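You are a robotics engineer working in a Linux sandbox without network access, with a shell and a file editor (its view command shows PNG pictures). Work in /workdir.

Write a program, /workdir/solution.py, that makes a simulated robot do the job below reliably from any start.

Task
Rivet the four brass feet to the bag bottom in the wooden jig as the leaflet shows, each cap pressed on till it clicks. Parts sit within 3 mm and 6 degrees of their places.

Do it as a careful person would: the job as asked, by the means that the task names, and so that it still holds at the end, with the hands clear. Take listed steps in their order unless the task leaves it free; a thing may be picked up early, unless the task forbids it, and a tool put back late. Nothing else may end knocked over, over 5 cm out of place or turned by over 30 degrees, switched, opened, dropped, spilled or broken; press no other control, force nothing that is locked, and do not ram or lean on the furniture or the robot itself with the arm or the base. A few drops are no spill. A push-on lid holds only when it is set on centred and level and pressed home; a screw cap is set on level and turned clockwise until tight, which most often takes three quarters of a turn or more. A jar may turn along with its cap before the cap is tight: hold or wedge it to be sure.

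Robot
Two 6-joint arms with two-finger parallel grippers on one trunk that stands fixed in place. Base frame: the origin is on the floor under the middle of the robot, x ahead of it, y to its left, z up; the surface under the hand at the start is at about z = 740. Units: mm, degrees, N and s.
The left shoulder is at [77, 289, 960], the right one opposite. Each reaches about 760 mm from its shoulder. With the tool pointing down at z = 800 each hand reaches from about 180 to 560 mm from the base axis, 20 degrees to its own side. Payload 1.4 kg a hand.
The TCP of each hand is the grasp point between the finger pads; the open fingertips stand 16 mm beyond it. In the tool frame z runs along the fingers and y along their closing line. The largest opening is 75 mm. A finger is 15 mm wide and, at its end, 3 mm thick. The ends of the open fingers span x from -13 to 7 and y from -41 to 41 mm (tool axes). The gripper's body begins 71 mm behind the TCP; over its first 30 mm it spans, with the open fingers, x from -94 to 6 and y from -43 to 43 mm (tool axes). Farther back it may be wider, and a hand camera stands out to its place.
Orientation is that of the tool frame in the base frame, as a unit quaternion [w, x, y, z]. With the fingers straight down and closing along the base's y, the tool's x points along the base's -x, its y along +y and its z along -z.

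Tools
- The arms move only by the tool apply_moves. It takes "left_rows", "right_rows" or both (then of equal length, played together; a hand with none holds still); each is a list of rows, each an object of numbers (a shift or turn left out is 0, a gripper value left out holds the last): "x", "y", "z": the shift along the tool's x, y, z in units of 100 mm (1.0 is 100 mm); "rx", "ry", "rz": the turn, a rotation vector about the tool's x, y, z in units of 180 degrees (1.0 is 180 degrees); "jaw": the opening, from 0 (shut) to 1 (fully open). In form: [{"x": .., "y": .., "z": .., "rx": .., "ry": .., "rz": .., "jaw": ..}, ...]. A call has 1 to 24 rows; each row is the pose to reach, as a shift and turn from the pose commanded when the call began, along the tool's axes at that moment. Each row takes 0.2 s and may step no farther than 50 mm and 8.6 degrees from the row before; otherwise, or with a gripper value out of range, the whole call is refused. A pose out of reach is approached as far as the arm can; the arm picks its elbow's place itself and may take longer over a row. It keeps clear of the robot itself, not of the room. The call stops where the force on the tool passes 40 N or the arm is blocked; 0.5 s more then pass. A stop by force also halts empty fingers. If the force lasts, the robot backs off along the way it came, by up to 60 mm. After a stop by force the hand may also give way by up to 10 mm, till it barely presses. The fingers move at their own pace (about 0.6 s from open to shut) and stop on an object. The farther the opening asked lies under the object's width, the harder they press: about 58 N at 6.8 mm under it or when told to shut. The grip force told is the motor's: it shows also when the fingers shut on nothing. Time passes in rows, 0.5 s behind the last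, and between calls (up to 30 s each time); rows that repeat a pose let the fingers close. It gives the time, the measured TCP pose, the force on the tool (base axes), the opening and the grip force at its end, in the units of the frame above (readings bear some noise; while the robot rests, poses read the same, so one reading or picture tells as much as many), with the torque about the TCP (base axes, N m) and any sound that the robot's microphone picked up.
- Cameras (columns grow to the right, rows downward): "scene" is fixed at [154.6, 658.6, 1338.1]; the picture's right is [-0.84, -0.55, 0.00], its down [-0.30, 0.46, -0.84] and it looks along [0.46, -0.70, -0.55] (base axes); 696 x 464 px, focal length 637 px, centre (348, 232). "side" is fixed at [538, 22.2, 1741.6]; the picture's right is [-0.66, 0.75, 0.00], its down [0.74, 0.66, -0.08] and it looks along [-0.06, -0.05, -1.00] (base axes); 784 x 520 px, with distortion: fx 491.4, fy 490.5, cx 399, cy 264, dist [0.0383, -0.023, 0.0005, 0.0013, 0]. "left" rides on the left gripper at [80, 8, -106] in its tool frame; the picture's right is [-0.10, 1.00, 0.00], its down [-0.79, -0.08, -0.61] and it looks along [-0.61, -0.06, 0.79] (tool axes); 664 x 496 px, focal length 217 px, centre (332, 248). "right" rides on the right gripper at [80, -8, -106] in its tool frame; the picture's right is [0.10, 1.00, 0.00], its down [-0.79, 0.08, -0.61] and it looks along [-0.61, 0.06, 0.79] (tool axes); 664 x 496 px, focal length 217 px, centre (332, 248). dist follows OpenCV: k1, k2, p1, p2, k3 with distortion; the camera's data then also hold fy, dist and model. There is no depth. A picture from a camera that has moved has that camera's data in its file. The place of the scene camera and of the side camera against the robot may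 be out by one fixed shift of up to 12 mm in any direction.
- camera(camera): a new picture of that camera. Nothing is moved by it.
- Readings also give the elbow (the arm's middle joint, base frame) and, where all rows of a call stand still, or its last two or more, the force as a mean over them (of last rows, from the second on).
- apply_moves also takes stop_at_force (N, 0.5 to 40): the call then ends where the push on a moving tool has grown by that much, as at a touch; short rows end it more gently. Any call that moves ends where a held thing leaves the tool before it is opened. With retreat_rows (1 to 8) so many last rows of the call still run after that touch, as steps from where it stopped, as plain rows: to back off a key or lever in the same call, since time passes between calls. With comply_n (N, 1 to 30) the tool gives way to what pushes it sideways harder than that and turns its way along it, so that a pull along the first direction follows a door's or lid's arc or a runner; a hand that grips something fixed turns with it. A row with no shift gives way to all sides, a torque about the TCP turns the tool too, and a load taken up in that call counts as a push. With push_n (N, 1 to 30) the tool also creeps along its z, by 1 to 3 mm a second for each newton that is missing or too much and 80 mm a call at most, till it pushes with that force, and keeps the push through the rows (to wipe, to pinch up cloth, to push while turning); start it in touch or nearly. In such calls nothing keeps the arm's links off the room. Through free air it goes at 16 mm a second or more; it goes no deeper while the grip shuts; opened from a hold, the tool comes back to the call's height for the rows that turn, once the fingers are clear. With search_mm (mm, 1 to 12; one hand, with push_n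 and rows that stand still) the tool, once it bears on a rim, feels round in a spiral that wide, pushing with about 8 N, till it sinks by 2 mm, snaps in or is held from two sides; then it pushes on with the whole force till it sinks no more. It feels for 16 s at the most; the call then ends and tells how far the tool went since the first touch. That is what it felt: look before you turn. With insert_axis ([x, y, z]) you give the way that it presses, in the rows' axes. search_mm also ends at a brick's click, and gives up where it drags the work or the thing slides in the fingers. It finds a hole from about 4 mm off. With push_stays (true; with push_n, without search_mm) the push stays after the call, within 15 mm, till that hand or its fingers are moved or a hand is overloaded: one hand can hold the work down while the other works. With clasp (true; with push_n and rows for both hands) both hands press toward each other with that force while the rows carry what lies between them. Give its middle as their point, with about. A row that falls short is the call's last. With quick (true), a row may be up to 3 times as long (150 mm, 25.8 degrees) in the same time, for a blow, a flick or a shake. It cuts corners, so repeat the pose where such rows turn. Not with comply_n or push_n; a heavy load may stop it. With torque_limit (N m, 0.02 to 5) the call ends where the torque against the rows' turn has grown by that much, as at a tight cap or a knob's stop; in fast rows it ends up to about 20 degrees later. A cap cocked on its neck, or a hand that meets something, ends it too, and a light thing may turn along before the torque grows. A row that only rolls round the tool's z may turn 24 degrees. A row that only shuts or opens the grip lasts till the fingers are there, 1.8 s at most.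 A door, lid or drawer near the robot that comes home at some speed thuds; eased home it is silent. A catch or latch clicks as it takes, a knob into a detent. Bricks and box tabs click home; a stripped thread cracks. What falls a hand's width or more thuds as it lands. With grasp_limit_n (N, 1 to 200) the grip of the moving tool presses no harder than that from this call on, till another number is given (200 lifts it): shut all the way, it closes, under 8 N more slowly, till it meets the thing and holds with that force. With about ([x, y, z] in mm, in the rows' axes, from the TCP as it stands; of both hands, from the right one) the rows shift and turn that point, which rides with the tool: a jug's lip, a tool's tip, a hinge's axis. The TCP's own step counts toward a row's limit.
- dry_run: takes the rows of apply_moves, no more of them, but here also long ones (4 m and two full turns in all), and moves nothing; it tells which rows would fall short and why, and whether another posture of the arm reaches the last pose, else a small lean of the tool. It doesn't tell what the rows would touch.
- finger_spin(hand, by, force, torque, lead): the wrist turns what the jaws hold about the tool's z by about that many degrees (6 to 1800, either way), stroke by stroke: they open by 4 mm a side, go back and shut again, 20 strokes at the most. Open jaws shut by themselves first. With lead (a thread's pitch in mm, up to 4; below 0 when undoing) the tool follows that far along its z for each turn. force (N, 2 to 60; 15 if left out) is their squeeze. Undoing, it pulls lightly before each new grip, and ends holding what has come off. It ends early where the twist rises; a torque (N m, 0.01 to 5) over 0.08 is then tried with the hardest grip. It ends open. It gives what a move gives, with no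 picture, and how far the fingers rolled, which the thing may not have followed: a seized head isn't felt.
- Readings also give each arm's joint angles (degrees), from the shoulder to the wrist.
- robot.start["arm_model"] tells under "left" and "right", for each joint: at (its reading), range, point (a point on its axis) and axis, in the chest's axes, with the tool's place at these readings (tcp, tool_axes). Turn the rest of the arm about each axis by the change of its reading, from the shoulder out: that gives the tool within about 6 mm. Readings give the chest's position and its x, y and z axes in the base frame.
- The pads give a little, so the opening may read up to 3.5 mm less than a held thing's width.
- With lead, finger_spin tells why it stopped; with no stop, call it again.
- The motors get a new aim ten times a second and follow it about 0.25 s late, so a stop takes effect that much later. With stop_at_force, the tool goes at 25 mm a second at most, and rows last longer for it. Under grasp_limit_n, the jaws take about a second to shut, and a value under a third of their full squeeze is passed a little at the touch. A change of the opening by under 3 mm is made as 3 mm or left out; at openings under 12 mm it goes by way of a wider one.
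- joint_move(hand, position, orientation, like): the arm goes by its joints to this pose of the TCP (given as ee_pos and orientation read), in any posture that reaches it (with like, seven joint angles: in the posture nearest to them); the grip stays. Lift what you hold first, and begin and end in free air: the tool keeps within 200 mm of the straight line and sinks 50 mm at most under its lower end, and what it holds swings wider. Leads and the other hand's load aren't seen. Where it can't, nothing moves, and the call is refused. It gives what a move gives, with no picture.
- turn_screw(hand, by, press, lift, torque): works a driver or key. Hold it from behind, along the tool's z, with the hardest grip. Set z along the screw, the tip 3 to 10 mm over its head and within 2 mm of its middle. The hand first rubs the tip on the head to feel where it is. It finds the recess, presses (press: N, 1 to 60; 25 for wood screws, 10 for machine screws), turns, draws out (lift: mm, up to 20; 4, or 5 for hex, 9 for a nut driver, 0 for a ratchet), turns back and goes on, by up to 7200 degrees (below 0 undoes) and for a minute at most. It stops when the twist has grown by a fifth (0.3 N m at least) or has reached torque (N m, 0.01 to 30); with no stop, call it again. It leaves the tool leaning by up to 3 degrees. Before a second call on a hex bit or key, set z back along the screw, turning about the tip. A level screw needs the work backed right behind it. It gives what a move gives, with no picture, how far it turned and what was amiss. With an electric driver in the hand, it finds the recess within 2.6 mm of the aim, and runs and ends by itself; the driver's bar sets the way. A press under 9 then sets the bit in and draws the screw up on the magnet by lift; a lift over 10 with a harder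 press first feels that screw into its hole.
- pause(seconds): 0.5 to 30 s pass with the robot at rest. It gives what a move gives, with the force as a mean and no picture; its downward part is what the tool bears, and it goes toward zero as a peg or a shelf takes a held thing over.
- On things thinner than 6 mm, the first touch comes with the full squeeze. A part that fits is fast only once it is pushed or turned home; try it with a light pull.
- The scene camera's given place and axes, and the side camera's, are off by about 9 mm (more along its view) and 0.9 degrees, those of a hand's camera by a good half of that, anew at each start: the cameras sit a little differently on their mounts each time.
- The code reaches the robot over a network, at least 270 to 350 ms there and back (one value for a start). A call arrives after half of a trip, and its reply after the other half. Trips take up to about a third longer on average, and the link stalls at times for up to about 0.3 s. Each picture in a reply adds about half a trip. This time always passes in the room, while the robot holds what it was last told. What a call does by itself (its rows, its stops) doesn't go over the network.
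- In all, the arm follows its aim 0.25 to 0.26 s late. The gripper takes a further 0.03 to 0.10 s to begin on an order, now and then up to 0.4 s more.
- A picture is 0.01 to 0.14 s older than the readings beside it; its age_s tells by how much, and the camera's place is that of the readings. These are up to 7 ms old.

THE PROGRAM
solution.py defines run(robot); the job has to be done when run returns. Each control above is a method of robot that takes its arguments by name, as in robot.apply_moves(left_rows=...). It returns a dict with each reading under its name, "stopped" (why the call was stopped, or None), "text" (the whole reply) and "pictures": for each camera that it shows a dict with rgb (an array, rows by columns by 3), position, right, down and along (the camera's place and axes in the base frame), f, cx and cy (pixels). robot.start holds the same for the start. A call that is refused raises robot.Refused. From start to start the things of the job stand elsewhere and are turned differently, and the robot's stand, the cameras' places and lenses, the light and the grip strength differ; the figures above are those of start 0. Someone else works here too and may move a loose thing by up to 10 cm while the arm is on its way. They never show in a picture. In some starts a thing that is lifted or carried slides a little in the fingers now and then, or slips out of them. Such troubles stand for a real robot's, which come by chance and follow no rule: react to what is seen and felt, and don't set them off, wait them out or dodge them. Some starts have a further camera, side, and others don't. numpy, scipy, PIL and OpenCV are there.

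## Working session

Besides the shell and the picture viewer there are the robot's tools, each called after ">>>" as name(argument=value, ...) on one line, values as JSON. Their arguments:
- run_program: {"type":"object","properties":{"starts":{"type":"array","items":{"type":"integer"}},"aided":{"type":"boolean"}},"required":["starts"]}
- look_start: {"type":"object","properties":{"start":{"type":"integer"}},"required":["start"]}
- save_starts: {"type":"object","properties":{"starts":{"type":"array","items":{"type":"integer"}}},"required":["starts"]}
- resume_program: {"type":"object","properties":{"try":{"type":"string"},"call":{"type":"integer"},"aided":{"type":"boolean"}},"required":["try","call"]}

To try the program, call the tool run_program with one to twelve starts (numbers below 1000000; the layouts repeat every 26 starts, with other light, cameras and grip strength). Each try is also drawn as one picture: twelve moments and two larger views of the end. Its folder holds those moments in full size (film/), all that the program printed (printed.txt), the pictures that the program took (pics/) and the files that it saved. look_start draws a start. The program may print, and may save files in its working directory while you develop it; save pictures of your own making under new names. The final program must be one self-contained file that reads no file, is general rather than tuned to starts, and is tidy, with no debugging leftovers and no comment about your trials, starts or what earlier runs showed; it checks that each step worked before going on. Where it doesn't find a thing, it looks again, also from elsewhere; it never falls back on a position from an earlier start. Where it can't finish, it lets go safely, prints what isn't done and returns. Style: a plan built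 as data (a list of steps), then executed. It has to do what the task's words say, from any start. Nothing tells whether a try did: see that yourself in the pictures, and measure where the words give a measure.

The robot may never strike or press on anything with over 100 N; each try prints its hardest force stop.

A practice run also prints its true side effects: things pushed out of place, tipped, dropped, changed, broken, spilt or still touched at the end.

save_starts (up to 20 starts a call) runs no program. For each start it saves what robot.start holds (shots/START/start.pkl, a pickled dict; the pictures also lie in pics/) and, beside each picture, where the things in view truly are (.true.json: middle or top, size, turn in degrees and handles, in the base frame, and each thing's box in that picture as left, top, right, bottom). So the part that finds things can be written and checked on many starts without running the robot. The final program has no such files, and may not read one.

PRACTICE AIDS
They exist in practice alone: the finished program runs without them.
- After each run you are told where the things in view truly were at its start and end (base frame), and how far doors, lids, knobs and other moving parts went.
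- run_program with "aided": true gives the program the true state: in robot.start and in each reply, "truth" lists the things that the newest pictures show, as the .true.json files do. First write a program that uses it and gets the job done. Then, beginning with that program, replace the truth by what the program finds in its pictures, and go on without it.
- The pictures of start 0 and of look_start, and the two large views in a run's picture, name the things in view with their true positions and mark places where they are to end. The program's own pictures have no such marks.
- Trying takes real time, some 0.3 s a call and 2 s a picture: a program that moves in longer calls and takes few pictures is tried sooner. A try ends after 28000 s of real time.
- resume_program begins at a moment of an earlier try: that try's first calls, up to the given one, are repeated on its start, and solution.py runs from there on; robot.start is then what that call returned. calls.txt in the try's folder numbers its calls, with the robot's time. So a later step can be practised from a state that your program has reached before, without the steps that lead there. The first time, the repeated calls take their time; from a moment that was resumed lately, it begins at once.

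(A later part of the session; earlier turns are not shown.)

```bash
cd /workdir; cat src/job.py
```

```text
class Job:
    """The steps of the job.  Each raises Trouble unless it has seen that it worked, and may be begun again."""

    def __init__(self, robot):
        self.arms = [Arm(robot, hand) for hand in SIDE]
        self.bench = Bench()
        self.missed_at, self.clicks_before = None, 0

    def turn_to(self, arm):
        """Gets the other arm out of this one's way."""
        for other in self.arms:
            if other is not arm:
                park(other, self.bench.things)

    def tour(self, arm, stops):
        """Views from this arm; each stop is a target, a distance, a swing and a lean."""
        self.turn_to(arm)
        return [view for stop in stops for view in look_at(self.bench, arm, *stop)]

    def look_round(self, point):
        """Views of a point and what lies round it."""
        arm = min(self.arms, key=lambda arm: np.linalg.norm(point - arm_base(arm.hand)) + 0.1 * np.linalg.norm(point - arm.tool.p))
        return self.tour(arm, [((*point[:2], REST_Z), *stop) for stop in ((290, 0, 10), (210, 45, 15), (210, -45, 15), (220, 0, 35))])

    def look_all_over(self):
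        return [view for arm in self.arms for view in self.tour(
            arm, [((x, y * SIDE[arm.hand], TABLE_Z), 260, 0, lean) for x, lean in ((330, 0), (490, 10), (660, 30)) for y in (50, 210, 370)])]

    def find_jig(self):
        bench = self.bench
        for arm in self.arms:
            for y, distance, swing in ((30, 340, 0), (-40, 300, 30), (60, 380, -30)):
                near = np.array([480.0, y * SIDE[arm.hand], REST_Z])
                for view in self.tour(arm, [(near, distance, swing, 15)]):
                    bench.find_jig(view, near)
                    if bench.jig:
                        return bench.anchor(arm, view)
        raise Trouble("the jig is not to be seen")

    def survey(self):
        """Calibrates each arm on the jig and finds everything else."""
        bench, views, jig = self.bench, [], self.bench.jig.pose.p
        for arm in self.arms:
            side = SIDE[arm.hand]
            own = self.tour(arm, [(jig, 330, 0, 15), (jig, 270, 45, 5), (jig, 270, -45, 25), ((620, 260 * side, TABLE_Z), 300, 0, 25),
                                  ((340, 260 * side, TABLE_Z), 300, 0, 0), ((330, 0, TABLE_Z), 260, 0, 0),
                                  (jig + (130, 0, 0), 230, 0, 30), (jig, 190, 20, 20)])
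            bench.calibrate(arm, own)
            views += own
        for _ in range(2):
            bench.find_plates(views)
            if bench.rest:
                bench.find_scenery(views)
                bench.find_parts(views)
            if len(bench.feet + bench.caps) == 2 * len(HOLES):
                return
            views += self.look_all_over()
        if not bench.rest:
            raise Trouble("the red panel and the stiffener are not to be seen")

    def seek(self, kind):
        """Looks for the parts of a kind that are missing: first where one was last seen, then all over."""
        parts, views = self.bench.parts(kind), []
        for more_views, least in ((lambda: [] if self.missed_at is None else self.look_round(self.missed_at), 0.3), (self.look_all_over, 0.15)):
            views += more_views() if len(parts) < len(HOLES) else []
            while views and len(parts) < len(HOLES) and (part := self.bench.find_stray(views, kind, self.missed_at, least)):
                parts.append(part)

    def standing(self, kind):
        """The parts of a kind that stand; finds those that are missing and stands up those that lie."""
        parts = self.bench.parts(kind)
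        for _ in range(4):
            self.seek(kind)
            fallen = next((part for part in parts if not part.upright), None)
            if not fallen:
                break
            self.stage(fallen, self.seat_of(kind))
            self.forget(fallen)
        return [part for part in parts if part.upright]

    def forget(self, part):
        self.bench.parts(type(part)).remove(part)
        self.missed_at = part.pose.p

    def seat_of(self, kind, hole=None):
        return self.bench.jig.pose @ Pose(UP * kind.seat_height + (0.0 if hole is None else HOLES[hole]))

    def carry(self, thing, hold, seat, entry=0.0):
        """Takes a thing to a seat, or back again where it doesn't go in."""
        bench, arm = self.bench, hold.arm
        if not arm:
            raise Trouble(f"neither hand can take the {thing.name}")
        self.turn_to(arm)
        take(bench, thing, hold)
        origin = thing.pose
        lift(bench, arm)
        try:
            seat = put(bench, arm, seat, entry)
        except Trouble as trouble:
            if not isinstance(trouble, Lost):
                put(bench, arm, origin)
                let_go(arm)
            raise
        let_go(arm)
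        thing.pose = seat

    def stage(self, part, seat):
        """Sets a part down, as upright as the grip allows, at a free place from which it goes easily to its seat."""
        bench = self.bench
        hold = best_hold(self.arms, part, None, bench.things)
        if not hold.arm:
            raise Lost(part, "can't be taken as it seems to lie")
        tilted = rot([0, 1, 0], 0.0 if part.upright else tilt_left(hold.grip))
        stance = Pose(-UP * (part.hull @ tilted[2]).min(), tilted)
        others = [thing for thing in bench.things if thing is not part]
        spots = [flat_pose(x, y, TABLE_Z) for x in range(300, 581, 20) for y in range(-320, 321, 20)]
        spots = [spot for spot in spots if min(thing.distance(spot.p + 6.0 * UP) for thing in others) > 40.0 and bench.in_work_area(spot.p)]
        spots.sort(key=lambda spot: np.linalg.norm(spot.p - seat.p + (70.0, 0.0, 0.0)) + 0.3 * np.linalg.norm(spot.p - part.pose.p))
        for spot in spots:
            if best_turn(hold.arm, part, spot @ stance, hold.grip, part.jaws(hold.grip).release, others, 2.0)[0] < 3.0:
                if best_hold(self.arms, type(part)(spot), seat if part.upright else None, others, 3.5).arm:
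                    return self.carry(part, hold, spot @ stance)
        raise Trouble(f"there is no free place for the {part.name}")

    def fetch(self, parts, seat):
        """Takes the handiest of these parts to a seat; gives the part and the arm."""
        def handiest(goal, most):
            return min(((part, best_hold(self.arms, part, goal, self.bench.things, most)) for part in parts), key=lambda option: option[1].cost)

        part, hold = handiest(seat, 4.5)
        if not hold.arm:
            part = handiest(None, math.inf)[0]
            self.stage(part, seat)
            hold = best_hold(self.arms, part, seat, self.bench.things)
        self.carry(part, hold, seat, part.entry)
        return part, hold.arm

    def confirm(self, arm, thing, seat):
        inspect(self.bench, arm, thing)
        if not sits_at(thing, seat):
            raise Lost(thing)

    def seat_part(self, kind, hole):
        """Sees to it that a part sits at a hole, and gives the part."""
        seat, parts = self.seat_of(kind, hole), self.standing(kind)
        part = next((part for part in parts if sits_at(part, seat)), None)
        if not part:
            loose = [part for part in parts if not any(sits_at(part, self.seat_of(kind, other)) for other in range(len(HOLES)))]
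            if not loose:
                raise Trouble(f"a {kind.name} is missing")
            part, arm = self.fetch([part for part in loose if np.linalg.norm(part.pose.p - seat.p) < 24.0] or loose, seat)
            self.confirm(arm, part, seat)
        part.pose = seat
        return part

    def rivet(self, hole):
        """Pushes a cap onto a post and, unless it has clicked by then, presses it till it does."""
        cap = self.seat_part(Cap, hole)
        if self.clicks() == self.clicks_before:
            hold = best_press(self.arms, cap, self.bench.things)
            if not hold.arm:
                raise Trouble("neither hand can press the cap")
            self.turn_to(hold.arm)
            press_home(self.bench, hold)
            if self.clicks() == self.clicks_before:
                self.confirm(hold.arm, cap, cap.pose)
                raise Trouble("the cap did not click")
        self.clicks_before = self.clicks()

    def clicks(self):
        return sum(arm.clicks for arm in self.arms)

    def lay_flat(self, plate):
        """Pinches a plate that lies aslant by its raised edge and lets it down on the rest; tells whether a hand can."""
        bench, far_edge = self.bench, Pose((0.0, plate.width / 2, 0.0))
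        for tilt in (25.0, 35.0, 45.0):
            shelf = bench.rest.shelf @ far_edge @ Pose(R=rot([1, 0, 0], -tilt)) @ far_edge.inv()
            hold = best_hold(self.arms, plate, shelf, bench.things, 12.0, ways=face_grips)
            if hold.arm:
                self.carry(plate, hold, shelf)
                self.look_for(plate)
                return True
        return False

    def bring_nearer(self, plate, seat):
        """Slides the rest, or perches the plate on the posts, so that a hand can take it by its middle."""
        bench = self.bench
        perch = bench.jig.pose @ PERCH
        relay = best_hold(self.arms, plate, perch, bench.things, fall=10.0)
        if bench.rest.carries(plate):
            slides = Slides(bench.rest, bench.things)
            found = slides.best_for(self.arms, plate, seat, min(relay.cost - 1.0, 14.0))
            if found:
                self.turn_to(found[1].arm)
                return slide(bench, slides, *found)
        if plate.tilt > 10.0 and relay.cost > 8.0 and self.lay_flat(plate):
            return
        caps = [cap for cap in bench.caps if cap.pose.p[0] > bench.jig.pose.p[0] and bench.rest.distance(cap.pose.p) < 220.0]
        if caps and not relay.arm:
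            return self.stage(min(caps, key=lambda cap: bench.rest.distance(cap.pose.p)), self.seat_of(Cap))
        self.carry(plate, relay, perch)

    def reseat_feet(self):
        """Stands the feet that were knocked out in their pockets again, with the panel out of the way."""
        bench = self.bench
        if bench.jig.distance(bench.panel.pose(bench.panel.hull)).min() < 25.0:
            self.carry(bench.panel, best_hold(self.arms, bench.panel, bench.rest.shelf, bench.things, fall=12.0), bench.rest.shelf)
        for hole in range(len(HOLES)):
            self.seat_part(Foot, hole)

    def lay_plate(self, name):
        plate = getattr(self.bench, name)
        seat = self.seat_of(plate)
        if len(self.bench.feet) < len(HOLES):
            self.reseat_feet()
        for _ in range(0 if sits_at(plate, seat) else 5):
            hold = best_hold(self.arms, plate, seat, self.bench.things, 6.0)
            if hold.arm:
                self.carry(plate, hold, seat, plate.entry)
                self.confirm(hold.arm, plate, seat)
                break
            self.bring_nearer(plate, seat)
        if not sits_at(plate, seat):
            raise Trouble(f"the {plate.name} is out of reach")
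        plate.pose = min((seat.moved(turn=UP * turn) for turn in plate.turns), key=lambda pose: np.abs(pose.offset_to(plate.pose)).sum())
        self.clicks_before = self.clicks()

    def return_rest(self):
        bench, rest = self.bench, self.bench.rest

        def astray():
            return np.linalg.norm(rest.home.offset_to(rest.pose)[[0, 1, 5]] * (1.0, 1.0, 1.7)) > 25.0

        if astray():
            slides = Slides(rest, bench.things)
            way = slides.way(slides.cell(rest.home, np.isfinite(slides.lengths)))
            hold = slides.best_drag(self.arms, way)
            if hold.arm and len(way) > 1:
                self.turn_to(hold.arm)
                slide(bench, slides, way, hold)
        if astray():
            raise Trouble("the rest is not back in its place")

    def check_work(self):
        """Looks at the finished bottom from both hands."""
        bench = self.bench
        for arm in self.arms:
            self.turn_to(arm)
            inspect(bench, arm, bench.stiffener)
            if sits_at(bench.stiffener, self.seat_of(Stiffener)):
                return
        raise Trouble("the bottom does not lie flat in the jig")

    def withdraw(self):
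        for arm in self.arms:
            park(arm, self.bench.things)

    def recover(self, trouble):
        """Frees the hands, and looks for what was lost."""
        bench = self.bench
        lost = [trouble.thing] if isinstance(trouble, Lost) else []
        for arm in self.arms:
            if arm.load and arm.load not in lost:
                lost.append(arm.load)
                arm.lower_to_touch()
            if arm.load:
                let_go(arm)
            if arm.tool.p[2] < TABLE_Z + 130.0:
                rise(arm, 20.0)
        for arm in self.arms:
            arm.regain_aim()
        for thing in lost:
            if isinstance(thing, Part):
                self.forget(thing)
                bench.blanks.append(thing.pose.p)
            else:
                self.look_for(thing)

    def look_for(self, thing):
        """Finds a plate or the rest again, and looks what else has been shifted with it."""
        bench, views = self.bench, self.look_round(thing.pose.p)
        if not bench.find_again(views, thing):
            views = self.look_all_over()
            bench.find_again(best_views(views, thing.pose.p, [], 4), thing)
        for other in (bench.rest, bench.panel, bench.stiffener):
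            if other is not thing and (other is bench.rest or bench.rest.carries(other)):
                refit(bench, views, other, 21.0)
        if thing is bench.panel:
            for foot in [foot for foot in bench.feet if is_gone(bench, views, foot)]:
                self.forget(foot)


Step = namedtuple("Step", "goal action arguments vital", defaults=((), True))
PLAN = [
    Step("find the jig", Job.find_jig),
    Step("find the parts", Job.survey),
    *(Step(f"stand foot {hole + 1} in its pocket", Job.seat_part, (Foot, hole)) for hole in range(len(HOLES))),
    Step("lay the red panel on the feet", Job.lay_plate, ("panel",)),
    Step("lay the stiffener on the panel", Job.lay_plate, ("stiffener",)),
    Step("put the panel rest back", Job.return_rest, vital=False),
    *(Step(f"press cap {hole + 1} on till it clicks", Job.rivet, (hole,), vital=False) for hole in range(len(HOLES))),
    Step("see that the bottom lies flat in the jig", Job.check_work, vital=False),
    Step("take the hands clear", Job.withdraw),
]
TRIES = 6


def attempt(job, step, troubles):
    """Tries a step, recovering after each trouble; tells whether it got done."""
    for _ in range(TRIES):
        try:
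            step.action(job, *step.arguments)
            return True
        except troubles as trouble:
            print(f"{step.goal}: {trouble}")
            try:
                job.recover(trouble)
            except troubles as further:
                print(f"recovering: {further}")
    return False


def run(robot):
    job, troubles, undone = Job(robot), (Trouble, robot.Refused), []
    for step in PLAN:
        blocked = step is not PLAN[-1] and any(earlier.vital for earlier in undone)
        if blocked or not attempt(job, step, troubles):
            undone.append(step)
    print("Not done: " + "; ".join(step.goal for step in undone) if undone else "All four feet are riveted.")
```

```bash
cd /workdir; cat src/vis.py src/things.py
```

```text
TABLE_Z = 740.0
GREY = 110.0
EDGE_NOISE = 1.6


class Pose:
    """A rigid placement: rotation R and position p."""

    def __init__(self, p=(0.0, 0.0, 0.0), R=None):
        self.p = np.array(p, float)
        self.R = np.eye(3) if R is None else np.array(R, float)

    def __matmul__(self, other):
        return Pose(self.p + self.R @ other.p, self.R @ other.R)

    def __call__(self, points):
        return np.asarray(points, float) @ self.R.T + self.p

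    def inv(self):
        return Pose(-self.R.T @ self.p, self.R.T)

    def moved(self, shift=(0.0, 0.0, 0.0), turn=None):
        """Shifted, and turned about its own origin, along the outer axes."""
        return Pose(self.p + shift, self.R if turn is None else from_rotvec(turn) @ self.R)

    def offset_to(self, other):
        return np.concatenate([other.p - self.p, rotvec(other.R @ self.R.T)])

    @property
    def yaw(self):
        return math.degrees(math.atan2(self.R[1, 0], self.R[0, 0]))


def flat_pose(x, y, z, yaw=0.0):
    return Pose((x, y, z), rot(UP, yaw))


class View:
    """A picture with its camera; its colours are scaled so that the table is a neutral grey."""

    def __init__(self, picture, pose=None):
        self.image = np.asarray(picture["rgb"], np.float32)
        self.given = Pose(picture["position"], Rotation.from_matrix(
            np.column_stack([picture["right"], picture["down"], picture["along"]])).as_matrix())
        self.pose = pose or self.given
        self.f = np.array([picture["f"], picture.get("fy", picture["f"])], float)
        self.centre = np.array([picture["cx"] - 0.5, picture["cy"] - 0.5])
        self.dist = np.array(picture["dist"], float) if "dist" in picture else None
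        self.hidden = np.zeros(self.image.shape[:2], np.uint8)
        self.slopes = {}

    def balance(self):
        xs, ys = np.meshgrid(np.arange(260.0, 700.0, 8.0), np.arange(-450.0, 330.0, 8.0))
        uv = self.project(np.column_stack([xs.ravel(), ys.ravel(), np.full(xs.size, TABLE_Z)]))
        uv = uv[self.sees(uv)]
        colours = self.sample(uv) if len(uv) > 50 else self.image.reshape(-1, 3)[::50]
        level = colours.mean(axis=1)
        colours = colours[(np.ptp(colours, axis=1) < 0.35 * level) & (level > 0.7 * np.median(level))]
        if len(colours):
            self.image = self.image * (GREY / np.median(colours, axis=0)).astype(np.float32)
        return self

    def project(self, points, pose=None):
        pose = pose or self.pose
        v = (np.asarray(points, float) - pose.p) @ pose.R
        xy = np.clip(v[..., :2] / np.maximum(v[..., 2:], 1e-3), -20, 20)
        if self.dist is not None:
            k1, k2, p1, p2, k3 = self.dist
            x, y = xy[..., 0], xy[..., 1]
            r2 = x * x + y * y
            gain = np.where(r2 < 1.5, 1 + r2 * (k1 + r2 * (k2 + r2 * k3)), 2.0)
            xy = np.stack([x * gain + 2 * p1 * x * y + p2 * (r2 + 2 * x * x),
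                           y * gain + p1 * (r2 + 2 * y * y) + 2 * p2 * x * y], axis=-1)
        return xy * self.f + self.centre

    def sees(self, uv, margin=2):
        h, w = self.hidden.shape
        u, v = np.rint(uv[..., 0]).astype(int), np.rint(uv[..., 1]).astype(int)
        inside = (u >= margin) & (u < w - margin) & (v >= margin) & (v < h - margin)
        return inside & (self.hidden[np.clip(v, 0, h - 1), np.clip(u, 0, w - 1)] == 0)

    def sample(self, uv, image=None):
        image = self.image if image is None else image
        grid = np.asarray(uv, np.float32)
        grid = grid[:, None] if grid.ndim == 2 else grid
        out = cv2.remap(image, grid[..., 0], grid[..., 1], cv2.INTER_LINEAR, borderMode=cv2.BORDER_REPLICATE)
        return out[:, 0] if np.ndim(uv) == 2 else out

    def edge_scores(self, uv, normal, tint, blur=0.8):
        """For each row of pixels, how well edges with these normals show there (0 to 1)."""
        if blur not in self.slopes:
            smooth = cv2.GaussianBlur(self.image, (0, 0), blur)
            self.slopes[blur] = [np.ascontiguousarray(np.gradient(smooth, axis=axis)) for axis in (1, 0)]
        right, down = (self.sample(uv, slope) for slope in self.slopes[blur])
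        across = right * normal[:, :1] + down * normal[:, 1:]
        along = right * normal[:, 1:] - down * normal[:, :1]
        tinted = np.sum(across * tint, axis=2) - np.abs(np.sum(along * tint, axis=2))
        plain = np.sqrt(np.mean(across ** 2, axis=2)) - np.sqrt(np.mean(along ** 2, axis=2))
        strength = np.where(tint.any(axis=1), tinted, plain) * self.sees(uv)
        return np.mean(np.tanh(np.maximum(strength * (1.0 + blur) / 9.0, -0.3)), axis=1)

    def outline_mask(self, solids, grow=2, pose=None):
        """The pixels covered by the convex hulls of these sets of points."""
        pose = pose or self.pose
        mask = np.zeros_like(self.hidden)
        for points in solids:
            points = points[(points - pose.p) @ pose.R[:, 2] > 5.0]
            if len(points) > 2:
                cv2.fillConvexPoly(mask, cv2.convexHull(np.rint(self.project(points, pose)).astype(np.int32)), 1)
        return cv2.dilate(mask, np.ones((2 * grow + 1,) * 2, np.uint8)) if grow else mask


class Edges:
    """Points on a thing's edges in its own frame, each with a neighbour along the edge and a point on the thing's side of it.

    tint weighs red, green and blue so that the thing stands out; a zero tint takes any contrast."""

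    def __init__(self, points, along, inward, tint):
        self.points = np.asarray(points, float).reshape(-1, 3)
        self.along = np.broadcast_to(np.asarray(along, float), self.points.shape)
        self.inward = np.broadcast_to(np.asarray(inward, float), self.points.shape)
        self.tint = np.broadcast_to(np.asarray(tint, float), self.points.shape)

    def __len__(self):
        return len(self.points)

    def __getitem__(self, keep):
        return Edges(self.points[keep], self.along[keep], self.inward[keep], self.tint[keep])

    def __add__(self, other):
        return Edges(*(np.vstack([getattr(self, k), getattr(other, k)]) for k in ("points", "along", "inward", "tint")))

    def placed(self, pose):
        return Edges(pose(self.points), self.along @ pose.R.T, self.inward @ pose.R.T, self.tint)

    def in_picture(self, view):
        """Pixels of the points, and unit normals that point into the thing."""
        uv = view.project(self.points)
        along = view.project(self.points + 0.1 * self.along) - uv
        normal = along[:, ::-1] * [-1.0, 1.0] / np.maximum(np.linalg.norm(along, axis=1, keepdims=True), 1e-9)
        side = np.sum(normal * (view.project(self.points + 0.1 * self.inward) - uv), axis=1, keepdims=True)
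        return uv, normal * np.where(side < 0, -1.0, 1.0)


def edge_strength(view, uv, normal, tint, steps):
    """The contrast across each edge at these pixel offsets along its normal."""
    lines = uv[:, None] + steps[None, :, None] * normal[:, None]
    sideways = normal[:, None, ::-1] * [-0.8, 0.8]
    change = sum(view.sample(lines + 0.7 * normal[:, None] + k * sideways)
                 - view.sample(lines - 0.7 * normal[:, None] + k * sideways) for k in (-1, 0, 1)) / 3
    tinted = np.einsum("nkc,nc->nk", change, tint)
    return np.where(tint.any(axis=1, keepdims=True), tinted, np.sqrt(np.mean(change ** 2, axis=2)))


def match_edges(view, edges, reach, floor=3.0):
    """For each edge point: pixel, normal, offset to the picture's edge and a weight (0 where there is none)."""
    uv, normal = edges.in_picture(view)
    steps = np.arange(-reach - 0.5, reach + 0.51, 0.5)
    strength = edge_strength(view, uv, normal, edges.tint, steps)
    middle = strength[:, 1:-1]
    peaks = np.where((middle >= strength[:, :-2]) & (middle > strength[:, 2:]), middle, 0.0)
    best = np.argmax(peaks * np.exp(-0.5 * (steps[1:-1] / reach) ** 2), axis=1)
    rows = np.arange(len(uv))
    before, top, after = (strength[rows, best + k] for k in range(3))
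    offset = steps[best + 1] + 0.25 * (before - after) / np.minimum(before - 2 * top + after, -1e-6)
    weight = np.clip((peaks[rows, best] - floor) / (2 * floor), 0.0, 1.0)
    return uv, normal, np.where(weight > 0, offset, 0.0), weight


def fit_edges(sights, sigma, reaches, start=None):
    """Adjusts parameters (prior: zero, with spread sigma) till modelled edges lie on the pictures' edges.

    sights(x) gives a list of (view, edges, pixels): the visible edges for the parameters x, and a
    function that gives their pixels for parameters near x.  Returns the parameters, their
    covariance and the share of edge points that were met."""
    sigma = np.asarray(sigma, float)
    root = np.diag(1 / sigma) if sigma.ndim == 1 else np.linalg.cholesky(np.linalg.inv(sigma)).T
    n = len(root)
    x = np.zeros(n) if start is None else np.array(start, float)
    information, share = root.T @ root, 0.0
    for reach in reaches:
        slopes, offsets, weights = [], [], []
        for view, edges, pixels in sights(x):
            if len(edges):
                uv, normal, offset, weight = match_edges(view, edges, reach)
                slopes.append(np.column_stack([np.sum((pixels(x + 0.01 * e) - uv) * normal, axis=1) / 0.01 for e in np.eye(n)]))
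                offsets.append(offset)
                weights.append(weight)
        if not slopes:
            return x, np.linalg.inv(root.T @ root), 0.0
        J, offset, weight = np.vstack(slopes), np.concatenate(offsets), np.concatenate(weights)
        step = np.zeros(n)
        for scale in np.geomspace(reach, max(0.5, reach / 5), 6):
            w = weight / (1 + ((offset - J @ step) / scale) ** 2) ** 2 / EDGE_NOISE ** 2
            information = J.T @ (J * w[:, None]) + root.T @ root
            step = np.linalg.solve(information, J.T @ (w * offset) - root.T @ root @ x)
        x = x + step
        share = float(np.mean((weight > 0) & (np.abs(offset - J @ step) < 1.0)))
    return x, np.linalg.inv(information), share


def ring(radius, count, centre=(0.0, 0.0, 0.0)):
    """Points of a level circle, and its outward normals."""
    a = np.linspace(0, 2 * np.pi, count, endpoint=False)
    out = np.column_stack([np.cos(a), np.sin(a), np.zeros(count)])
    return centre + radius * out, out


def rounded_outline(length, width, radius, step=3.0):
    """Points round a level rectangle with rounded corners, and its outward normals."""
    a, b = length / 2 - radius, width / 2 - radius
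    points, normals = [], []
    for s in (1.0, -1.0):
        for x in np.linspace(-a, a, int(2 * a / step)):
            points.append((x, s * width / 2, 0.0))
            normals.append((0.0, s, 0.0))
        for y in np.linspace(-b, b, int(3 * b / step)):
            points.append((s * length / 2, y, 0.0))
            normals.append((s, 0.0, 0.0))
    for out in (heading(angle) for angle in range(15, 360, 30)):
        points.append(np.sign(out) * [a, b, 0.0] + radius * out)
        normals.append(out)
    return np.array(points), np.array(normals)


def level_edges(points, inward, tint):
    return Edges(points, np.cross(UP, inward), inward, tint)
ANY, DARK, BRIGHT = (0.0, 0.0, 0.0), (-0.33, -0.33, -0.33), (0.33, 0.33, 0.33)
WOOD, PALE_WOOD = (0.55, 0.0, -1.0), (0.6, 0.3, -0.3)
RED, BRASS = (0.5, -0.9, 0.0), (0.3, 0.5, -0.95)
HOLES = np.array([(x, y, 0.0) for y in (16.0, -16.0) for x in (75.0, -75.0)])
Jaws = namedtuple("Jaws", "approach width release")


class Slab:
    """An upright prism whose outline is a rounded rectangle or a circle."""

    def __init__(self, length, width, radius, bottom, top, x=0.0, y=0.0):
        self.half, self.radius = np.array([length, width]) / 2, radius
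        self.bottom, self.top, self.at = bottom, top, np.array([x, y, 0.0])
        self.outline, self.out = ring(radius, 12 + 2 * int(radius)) if length == 2 * radius else rounded_outline(length, width, radius)
        self.outline = self.outline + self.at

    def distance(self, points):
        flat = np.abs(points[..., :2] - self.at[:2]) - self.half + self.radius
        across = np.linalg.norm(np.maximum(flat, 0), axis=-1) + np.minimum(flat.max(axis=-1), 0) - self.radius
        along = np.maximum(self.bottom - points[..., 2], points[..., 2] - self.top)
        return np.hypot(np.maximum(across, 0), np.maximum(along, 0)) + np.minimum(np.maximum(across, along), 0)

    def corners(self):
        return np.vstack([self.outline + UP * self.bottom, self.outline + UP * self.top])

    def facing(self, eye):
        """How squarely the wall at each outline point faces the eye."""
        sight = eye - self.outline - UP * self.top
        return np.sum(sight * self.out, axis=1) / np.linalg.norm(sight, axis=1)

    def silhouette(self, eye, tint):
        wall, along = self.facing(eye) > 0, np.cross(UP, self.out)
        top = Edges(self.outline + UP * self.top, along, np.where(wall[:, None], -UP, -self.out), tint)
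        bottom = Edges(self.outline + UP * self.bottom, along, np.where(wall[:, None], UP, -self.out), tint)
        return top[wall != (eye[2] > self.top)] + bottom[wall != (eye[2] < self.bottom)]

    def flanks(self, eye, tint):
        """The two lines at which a round slab's wall turns out of sight."""
        range_ = max(np.linalg.norm(eye[:2]), self.radius)
        heights = np.arange(self.bottom + 1.5, self.top - 1.0, 1.5 * np.linalg.norm(eye) / range_)[range_ > 0.4 * abs(eye[2])].ravel()
        outs = [heading(math.degrees(math.atan2(eye[1], eye[0]) + side * math.acos(self.radius / range_))) for side in (1, -1)]
        left, right = (Edges(self.radius * out + np.outer(heights, UP), UP, -out, tint) for out in outs)
        return left + right


def disc(radius, bottom, top):
    return Slab(2 * radius, 2 * radius, radius, bottom, top)


def is_endwise(grip):
    """Whether the fingers close along the held thing's own upright axis."""
    return abs(grip.R[1, 2]) > 0.7


class Thing:
    """Something on the table: slabs at a pose."""
    slabs = ()

    def __init__(self, pose, slabs=None):
        self.pose = pose
        self.slabs = slabs or self.slabs
        self.hull = np.vstack([slab.corners() for slab in self.slabs])
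        self.extent = np.linalg.norm(self.hull, axis=1).max()

    def distance(self, points, pose=None):
        local = (pose or self.pose).inv()(points)
        return np.min([slab.distance(local) for slab in self.slabs], axis=0)

    def jaws(self, grip):
        """The openings at which the fingers come to the thing in a grip, hold it and leave it."""
        return self.endwise if is_endwise(grip) else self.crosswise

    def squeezed(self, grip):
        """How the thing sits in a grip once the pads have squared it."""
        if not is_endwise(grip):
            return grip
        across = np.sign(grip.R[1, 2]) * np.array([0.0, 1.0, 0.0])
        turn = from_rotvec(np.degrees(np.cross(grip.R[:, 2], across)))
        return Pose(grip.p * (1.0, 0.0, 1.0) - across * self.height / 2, turn @ grip.R)

    @property
    def tilt(self):
        return math.degrees(math.acos(np.clip(self.pose.R[2, 2], -1, 1)))


class Jig(Thing):
    """Its origin is the middle of its top."""
    name, height, pocket_radius, pocket_depth = "jig", 16.0, 9.55, 5.35
    slabs = (Slab(219.2, 74.55, 5.0, -15.4, -0.25),)

    def edges(self, eye):
        slab = self.slabs[0]
        sight = eye - slab.outline
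        slant = np.degrees(np.arctan2(np.sum(sight * slab.out, axis=1), sight[:, 2]))
        edges = level_edges(slab.outline + 0.75 * slab.out + 0.5 * UP, -slab.out, WOOD)[(slant < -3.0) & (slant > -58.0)]
        edges = edges + Edges(slab.outline + UP * slab.bottom, np.cross(UP, slab.out), UP, WOOD)[slant > 12.0]
        edges = edges + level_edges(slab.outline + UP * slab.top, -slab.out, BRIGHT)[slab.facing(eye) > 0.3]
        for hole in HOLES:
            rim, out = ring(self.pocket_radius, 24, hole)
            floor = level_edges(rim - UP * self.pocket_depth, -out, BRIGHT)
            edges = edges + level_edges(rim, out, BRIGHT) + floor[np.sum((eye - rim) * out, axis=1) < -0.5 * eye[2]]
        return edges


class Plate(Thing):
    """Its origin is the middle of its underside."""
    turns, squeeze = (0.0, 180.0), 15.0

    def edges(self, eye):
        edges = self.outline_edges(eye)
        for hole in HOLES:
            edges = edges + level_edges(*ring(3.6, 10, hole + UP * self.height), self.hole_tint)
        return edges


class Panel(Plate):
    name, width, height, hole_tint = "red panel", 57.6, 3.0, (0.6, 0.0, 0.0)
    crosswise, endwise, seat_height, entry = Jaws(75.0, width, 68.0), Jaws(17.0, height, 70.0), 8.3, 15.0
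    slabs = (Slab(199.4, 57.2, 12.3, 0.0, height),)

    def outline_edges(self, eye):
        return self.slabs[0].silhouette(eye, RED)

    @staticmethod
    def has_colour(colours):
        return colours[..., 0] > 1.9 * colours[..., 1]


class Stiffener(Plate):
    name, width, height, hole_tint = "stiffener", 49.6, 4.0, ANY
    crosswise, endwise, seat_height, entry = Jaws(68.0, width, 60.0), Jaws(18.0, height, 70.0), 11.2, 12.0
    slabs = (Slab(183.2, 49.4, 7.0, 0.0, height),)

    def outline_edges(self, eye):
        slab = self.slabs[0]
        top, facing = slab.outline + UP * self.height, slab.facing(eye)
        return level_edges(top, -slab.out, BRIGHT)[facing > 0.25] + level_edges(top, -slab.out, ANY)[facing < 0.05]

    @staticmethod
    def has_colour(colours):
        return (colours.max(axis=-1) < 0.78 * GREY) & (colours[..., 0] < 1.1 * colours[..., 2])


class Rest(Thing):
    """The two rails and the bar that carry the plates; its origin is the middle of its top."""
    name, width, height = "rest", 10.0, 0.0
    crosswise, squeeze, turns = Jaws(28.0, width, 24.0), 40.0, (0.0,)
    slabs = (Slab(width, 150.0, 1.0, -14.0, 0.0, x=-45.0), Slab(width, 150.0, 1.0, -14.0, 0.0, x=45.0), Slab(90.0, 10.0, 1.0, -14.0, -8.0))

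    home = None

    def edges(self, eye):
        left, right = (level_edges(rail.outline, -rail.out, PALE_WOOD) for rail in self.slabs[:2])
        return left + right

    @property
    def shelf(self):
        """The place for a plate at its near end."""
        return self.pose @ Pose((0.0, -45.0, 0.0))

    def carries(self, thing):
        return isinstance(thing, Plate) and bool(np.all(np.abs(self.pose.inv()(thing.pose.p)) < (45.0, 75.0, 3.0)))


class Part(Thing):
    """A small round part.  Where it stands, the fingertips reach down to pinch_height; where it lies, they take it at its waist."""
    turns = range(-180, 180, 15)

    def stances(self):
        """The ways it can come to rest on a level top whose middle is the origin."""
        body = self.slabs[0]
        on_side = Pose((-body.top / 2, 0.0, body.radius), rot([0, 1, 0], 90.0))
        return [Pose()] + [flat_pose(0.0, 0.0, 0.0, yaw) @ on_side for yaw in range(0, 360, 30)]

    def tumbles(self, pose):
        """A pose with its axis pointing every way from the middle of its body."""
        middle = Pose(UP * self.slabs[0].top / 2)
        turns = [rot(UP, yaw) @ rot([0, 1, 0], tilt) for tilt in range(0, self.most_tilt + 1, 18)
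                 for yaw in np.linspace(0.0, 360.0, 1 + int(18 * math.sin(math.radians(tilt))), endpoint=False)]
        return [Pose(pose(middle.p), R) @ middle.inv() for R in turns]

    @property
    def upright(self):
        return self.tilt < 16.0


class Foot(Part):
    """Its origin is the middle of its sole."""
    name, shoulder, height = "foot", 14.0, 29.0
    crosswise, endwise, squeeze, seat_height, entry = Jaws(26.0, 6.0, 21.0), Jaws(42.0, height, 38.0), 30.0, -5.8, 5.8
    pinch_height, waist, most_tilt = 18.0, 22.0, 90
    slabs = (disc(9.0, 0.0, shoulder), disc(3.0, shoulder, height))
    sole, shaft = disc(8.6, 1.2, shoulder), disc(2.9, shoulder, height - 2.0)
    tip, tip_radius = UP * (height - 2.7), 2.7

    def edges(self, eye):
        body, post = self.slabs
        sight = unit(eye)
        rays = sight * np.arange(1.5, 30.0, 2.0)[:, None]
        sole, rim = self.sole.silhouette(eye, BRASS), body.silhouette(eye, BRASS)
        edges = sole[sole.points[:, 2] < 5.0] + rim[rim.points[:, 2] > 5.0] + body.flanks(eye, BRASS)
        if eye[2] > self.shoulder:
            edges = edges + level_edges(body.outline + UP * self.shoulder, -body.out, ANY)[body.facing(eye) > 0.3]
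        out = ring(1.0, 12)[0] @ np.linalg.svd(sight[None])[2][::-1]
        stem = self.shaft.flanks(eye, BRASS) + Edges(self.tip + self.tip_radius * out, np.cross(sight, out), -out, BRASS)[out[:, 2] > 0.1]
        return (edges[post.distance(edges.points[:, None] + np.vstack([rays, -rays])).min(axis=1) > 0.7]
                + stem[body.distance(stem.points[:, None] + np.vstack([rays, -rays])).min(axis=1) > 0.7])

    def skin(self, eye):
        return ring(5.0, 8, UP * self.shoulder * 0.7)[0]

    @staticmethod
    def has_colour(colours):
        return colours[..., 1] - colours[..., 2] > 0.3 * colours[..., 1]


class Cap(Part):
    """Its origin is the middle of its mouth."""
    name, height = "cap", 12.0
    crosswise, endwise, squeeze, seat_height, entry = Jaws(30.0, 16.0, 24.0), Jaws(25.0, height, 21.0), 40.0, 15.2, 8.0
    pinch_height, waist, most_tilt = 2.5, 5.5, 180
    slabs = (disc(7.9, 0.2, 9.5), disc(6.0, 9.5, height + 0.1))

    def stances(self):
        return super().stances() + [Pose(UP * self.height, rot([0, 1, 0], 180.0))]

    def edges(self, eye):
        body, crown = self.slabs
        facing = body.facing(eye)
        edges = body.flanks(eye, ANY) + level_edges(body.outline + UP * body.top, -body.out, ANY)[facing > -0.25]
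        edges = edges + level_edges(body.outline + UP * body.bottom, -body.out, ANY)[(facing > 0.3) | (eye[2] < 0.0)]
        if eye[2] > self.height:
            return edges + level_edges(crown.outline + UP * crown.top, -crown.out, ANY)
        return edges + level_edges(*ring(3.2, 10), ANY)[np.full(10, eye[2] < 0.0)]

    def skin(self, eye):
        return ring(4.8, 8, UP * self.height * (eye[2] > self.height / 2))[0]

    @staticmethod
    def has_colour(colours):
        return np.ptp(colours, axis=-1) < 0.16 * colours.mean(axis=-1) + 6.0


def unhidden(points, eye, things):
    """Which points have none of these things at them or in front of them."""
    clear = np.ones(len(points), bool)
    sight = eye - points
    sight /= np.linalg.norm(sight, axis=1, keepdims=True)
    for thing in things:
        ahead = np.maximum(np.sum((thing.pose.p - points) * sight, axis=1), 0.0)
        near = clear & (np.linalg.norm(points + ahead[:, None] * sight - thing.pose.p, axis=1) < thing.extent + 2.0)
        depth = np.full(near.sum(), 1.0)
        for _ in range(12 if near.any() else 0):
            gap = thing.distance(points[near] + depth[:, None] * sight[near])
            clear[near] &= gap > np.minimum(0.25 * depth - 0.5, 1.0)
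            depth += np.maximum(gap, 1.0)
    return clear


def visible_edges(view, thing, others, pose=None):
    """The edges of a thing that the view shows, in the thing's own frame."""
    pose = pose or thing.pose
    edges = thing.edges(pose.inv()(view.pose.p))
    edges = edges[view.sees(view.project(pose(edges.points)))]
    return edges[unhidden(pose(edges.points), view.pose.p, [other for other in others if other is not thing])]


def fit_thing(views, thing, base, others, sigma, reaches, start=None):
    """The pose near base at which the thing's edges lie on those of the views, the share met and how many there were."""
    count = [0]

    def sights(x):
        pose = base.moved(x[:3], x[3:])
        seen = [(view, visible_edges(view, thing, others, pose)) for view in views]
        count[0] = sum(len(edges) for _, edges in seen)
        return [(view, edges.placed(pose), lambda y, v=view, e=edges: v.project(base.moved(y[:3], y[3:])(e.points)))
                for view, edges in seen]

    x, _, share = fit_edges(sights, sigma, reaches, start)
    return base.moved(x[:3], x[3:]), share, count[0]


def shift_scores(view, thing, pose, shifts, blur=0.8):
    """How well the view shows the thing's edges at each of these shifts of a pose (0 to 1)."""
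    edges = thing.edges(pose.inv()(view.pose.p)).placed(pose)
    edges = edges[::1 + len(edges) // 100]
    return view.edge_scores(view.project(edges.points + shifts[:, None]), edges.in_picture(view)[1], edges.tint, blur)


def evidence(view, thing, others, pose):
    """How many more of the thing's edge points the view shows at a pose than chance would."""
    edges = visible_edges(view, thing, others, pose).placed(pose)
    if not len(edges):
        return 0.0
    uv, normal = edges.in_picture(view)
    return (view.edge_scores(uv[None], normal, edges.tint)[0] - 0.3) * len(edges)


def colour_share(views, part, pose):
    """How much of a part at a pose has its colour in the views."""
    return np.mean([part.has_colour(view.sample(view.project(pose(part.skin(pose.inv()(view.pose.p)))))) for view in views])


def best_pose(views, thing, poses, shifts, blur=0.8):
    """Of these poses, each with these shifts, the one at which the views show the thing best, and how well."""
    scores = np.array([np.mean([shift_scores(view, thing, pose, shifts, blur) for view in views], axis=0) for pose in poses])
    k, j = np.unravel_index(scores.argmax(), scores.shape)
    return poses[k].moved(shifts[j]), float(scores[k, j])


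def likeliest(views, thing, poses, shifts, count, blur=1.2):
    """So many of these poses, each at its best shift, the best first; and the score of that one."""
    finds = sorted((best_pose(views, thing, [pose], shifts, blur) for pose in poses), key=lambda find: -find[1])
    return [pose for pose, _ in finds[:count]], finds[0][1]


def cube(reach, step):
    """Shifts through a ball."""
    return np.vstack([grid(math.sqrt(reach ** 2 - z ** 2), step) + UP * z for z in np.arange(-int(reach / step), int(reach / step) + 1) * step])


def grid(reach, step, axes=np.eye(3)[:2]):
    """Shifts over a disc of the plane of two axes."""
    ticks = np.arange(-int(reach / step), int(reach / step) + 1) * step
    plane = np.stack(np.meshgrid(ticks, ticks), axis=-1).reshape(-1, 2)
    return plane[np.linalg.norm(plane, axis=1) <= reach] @ axes
```

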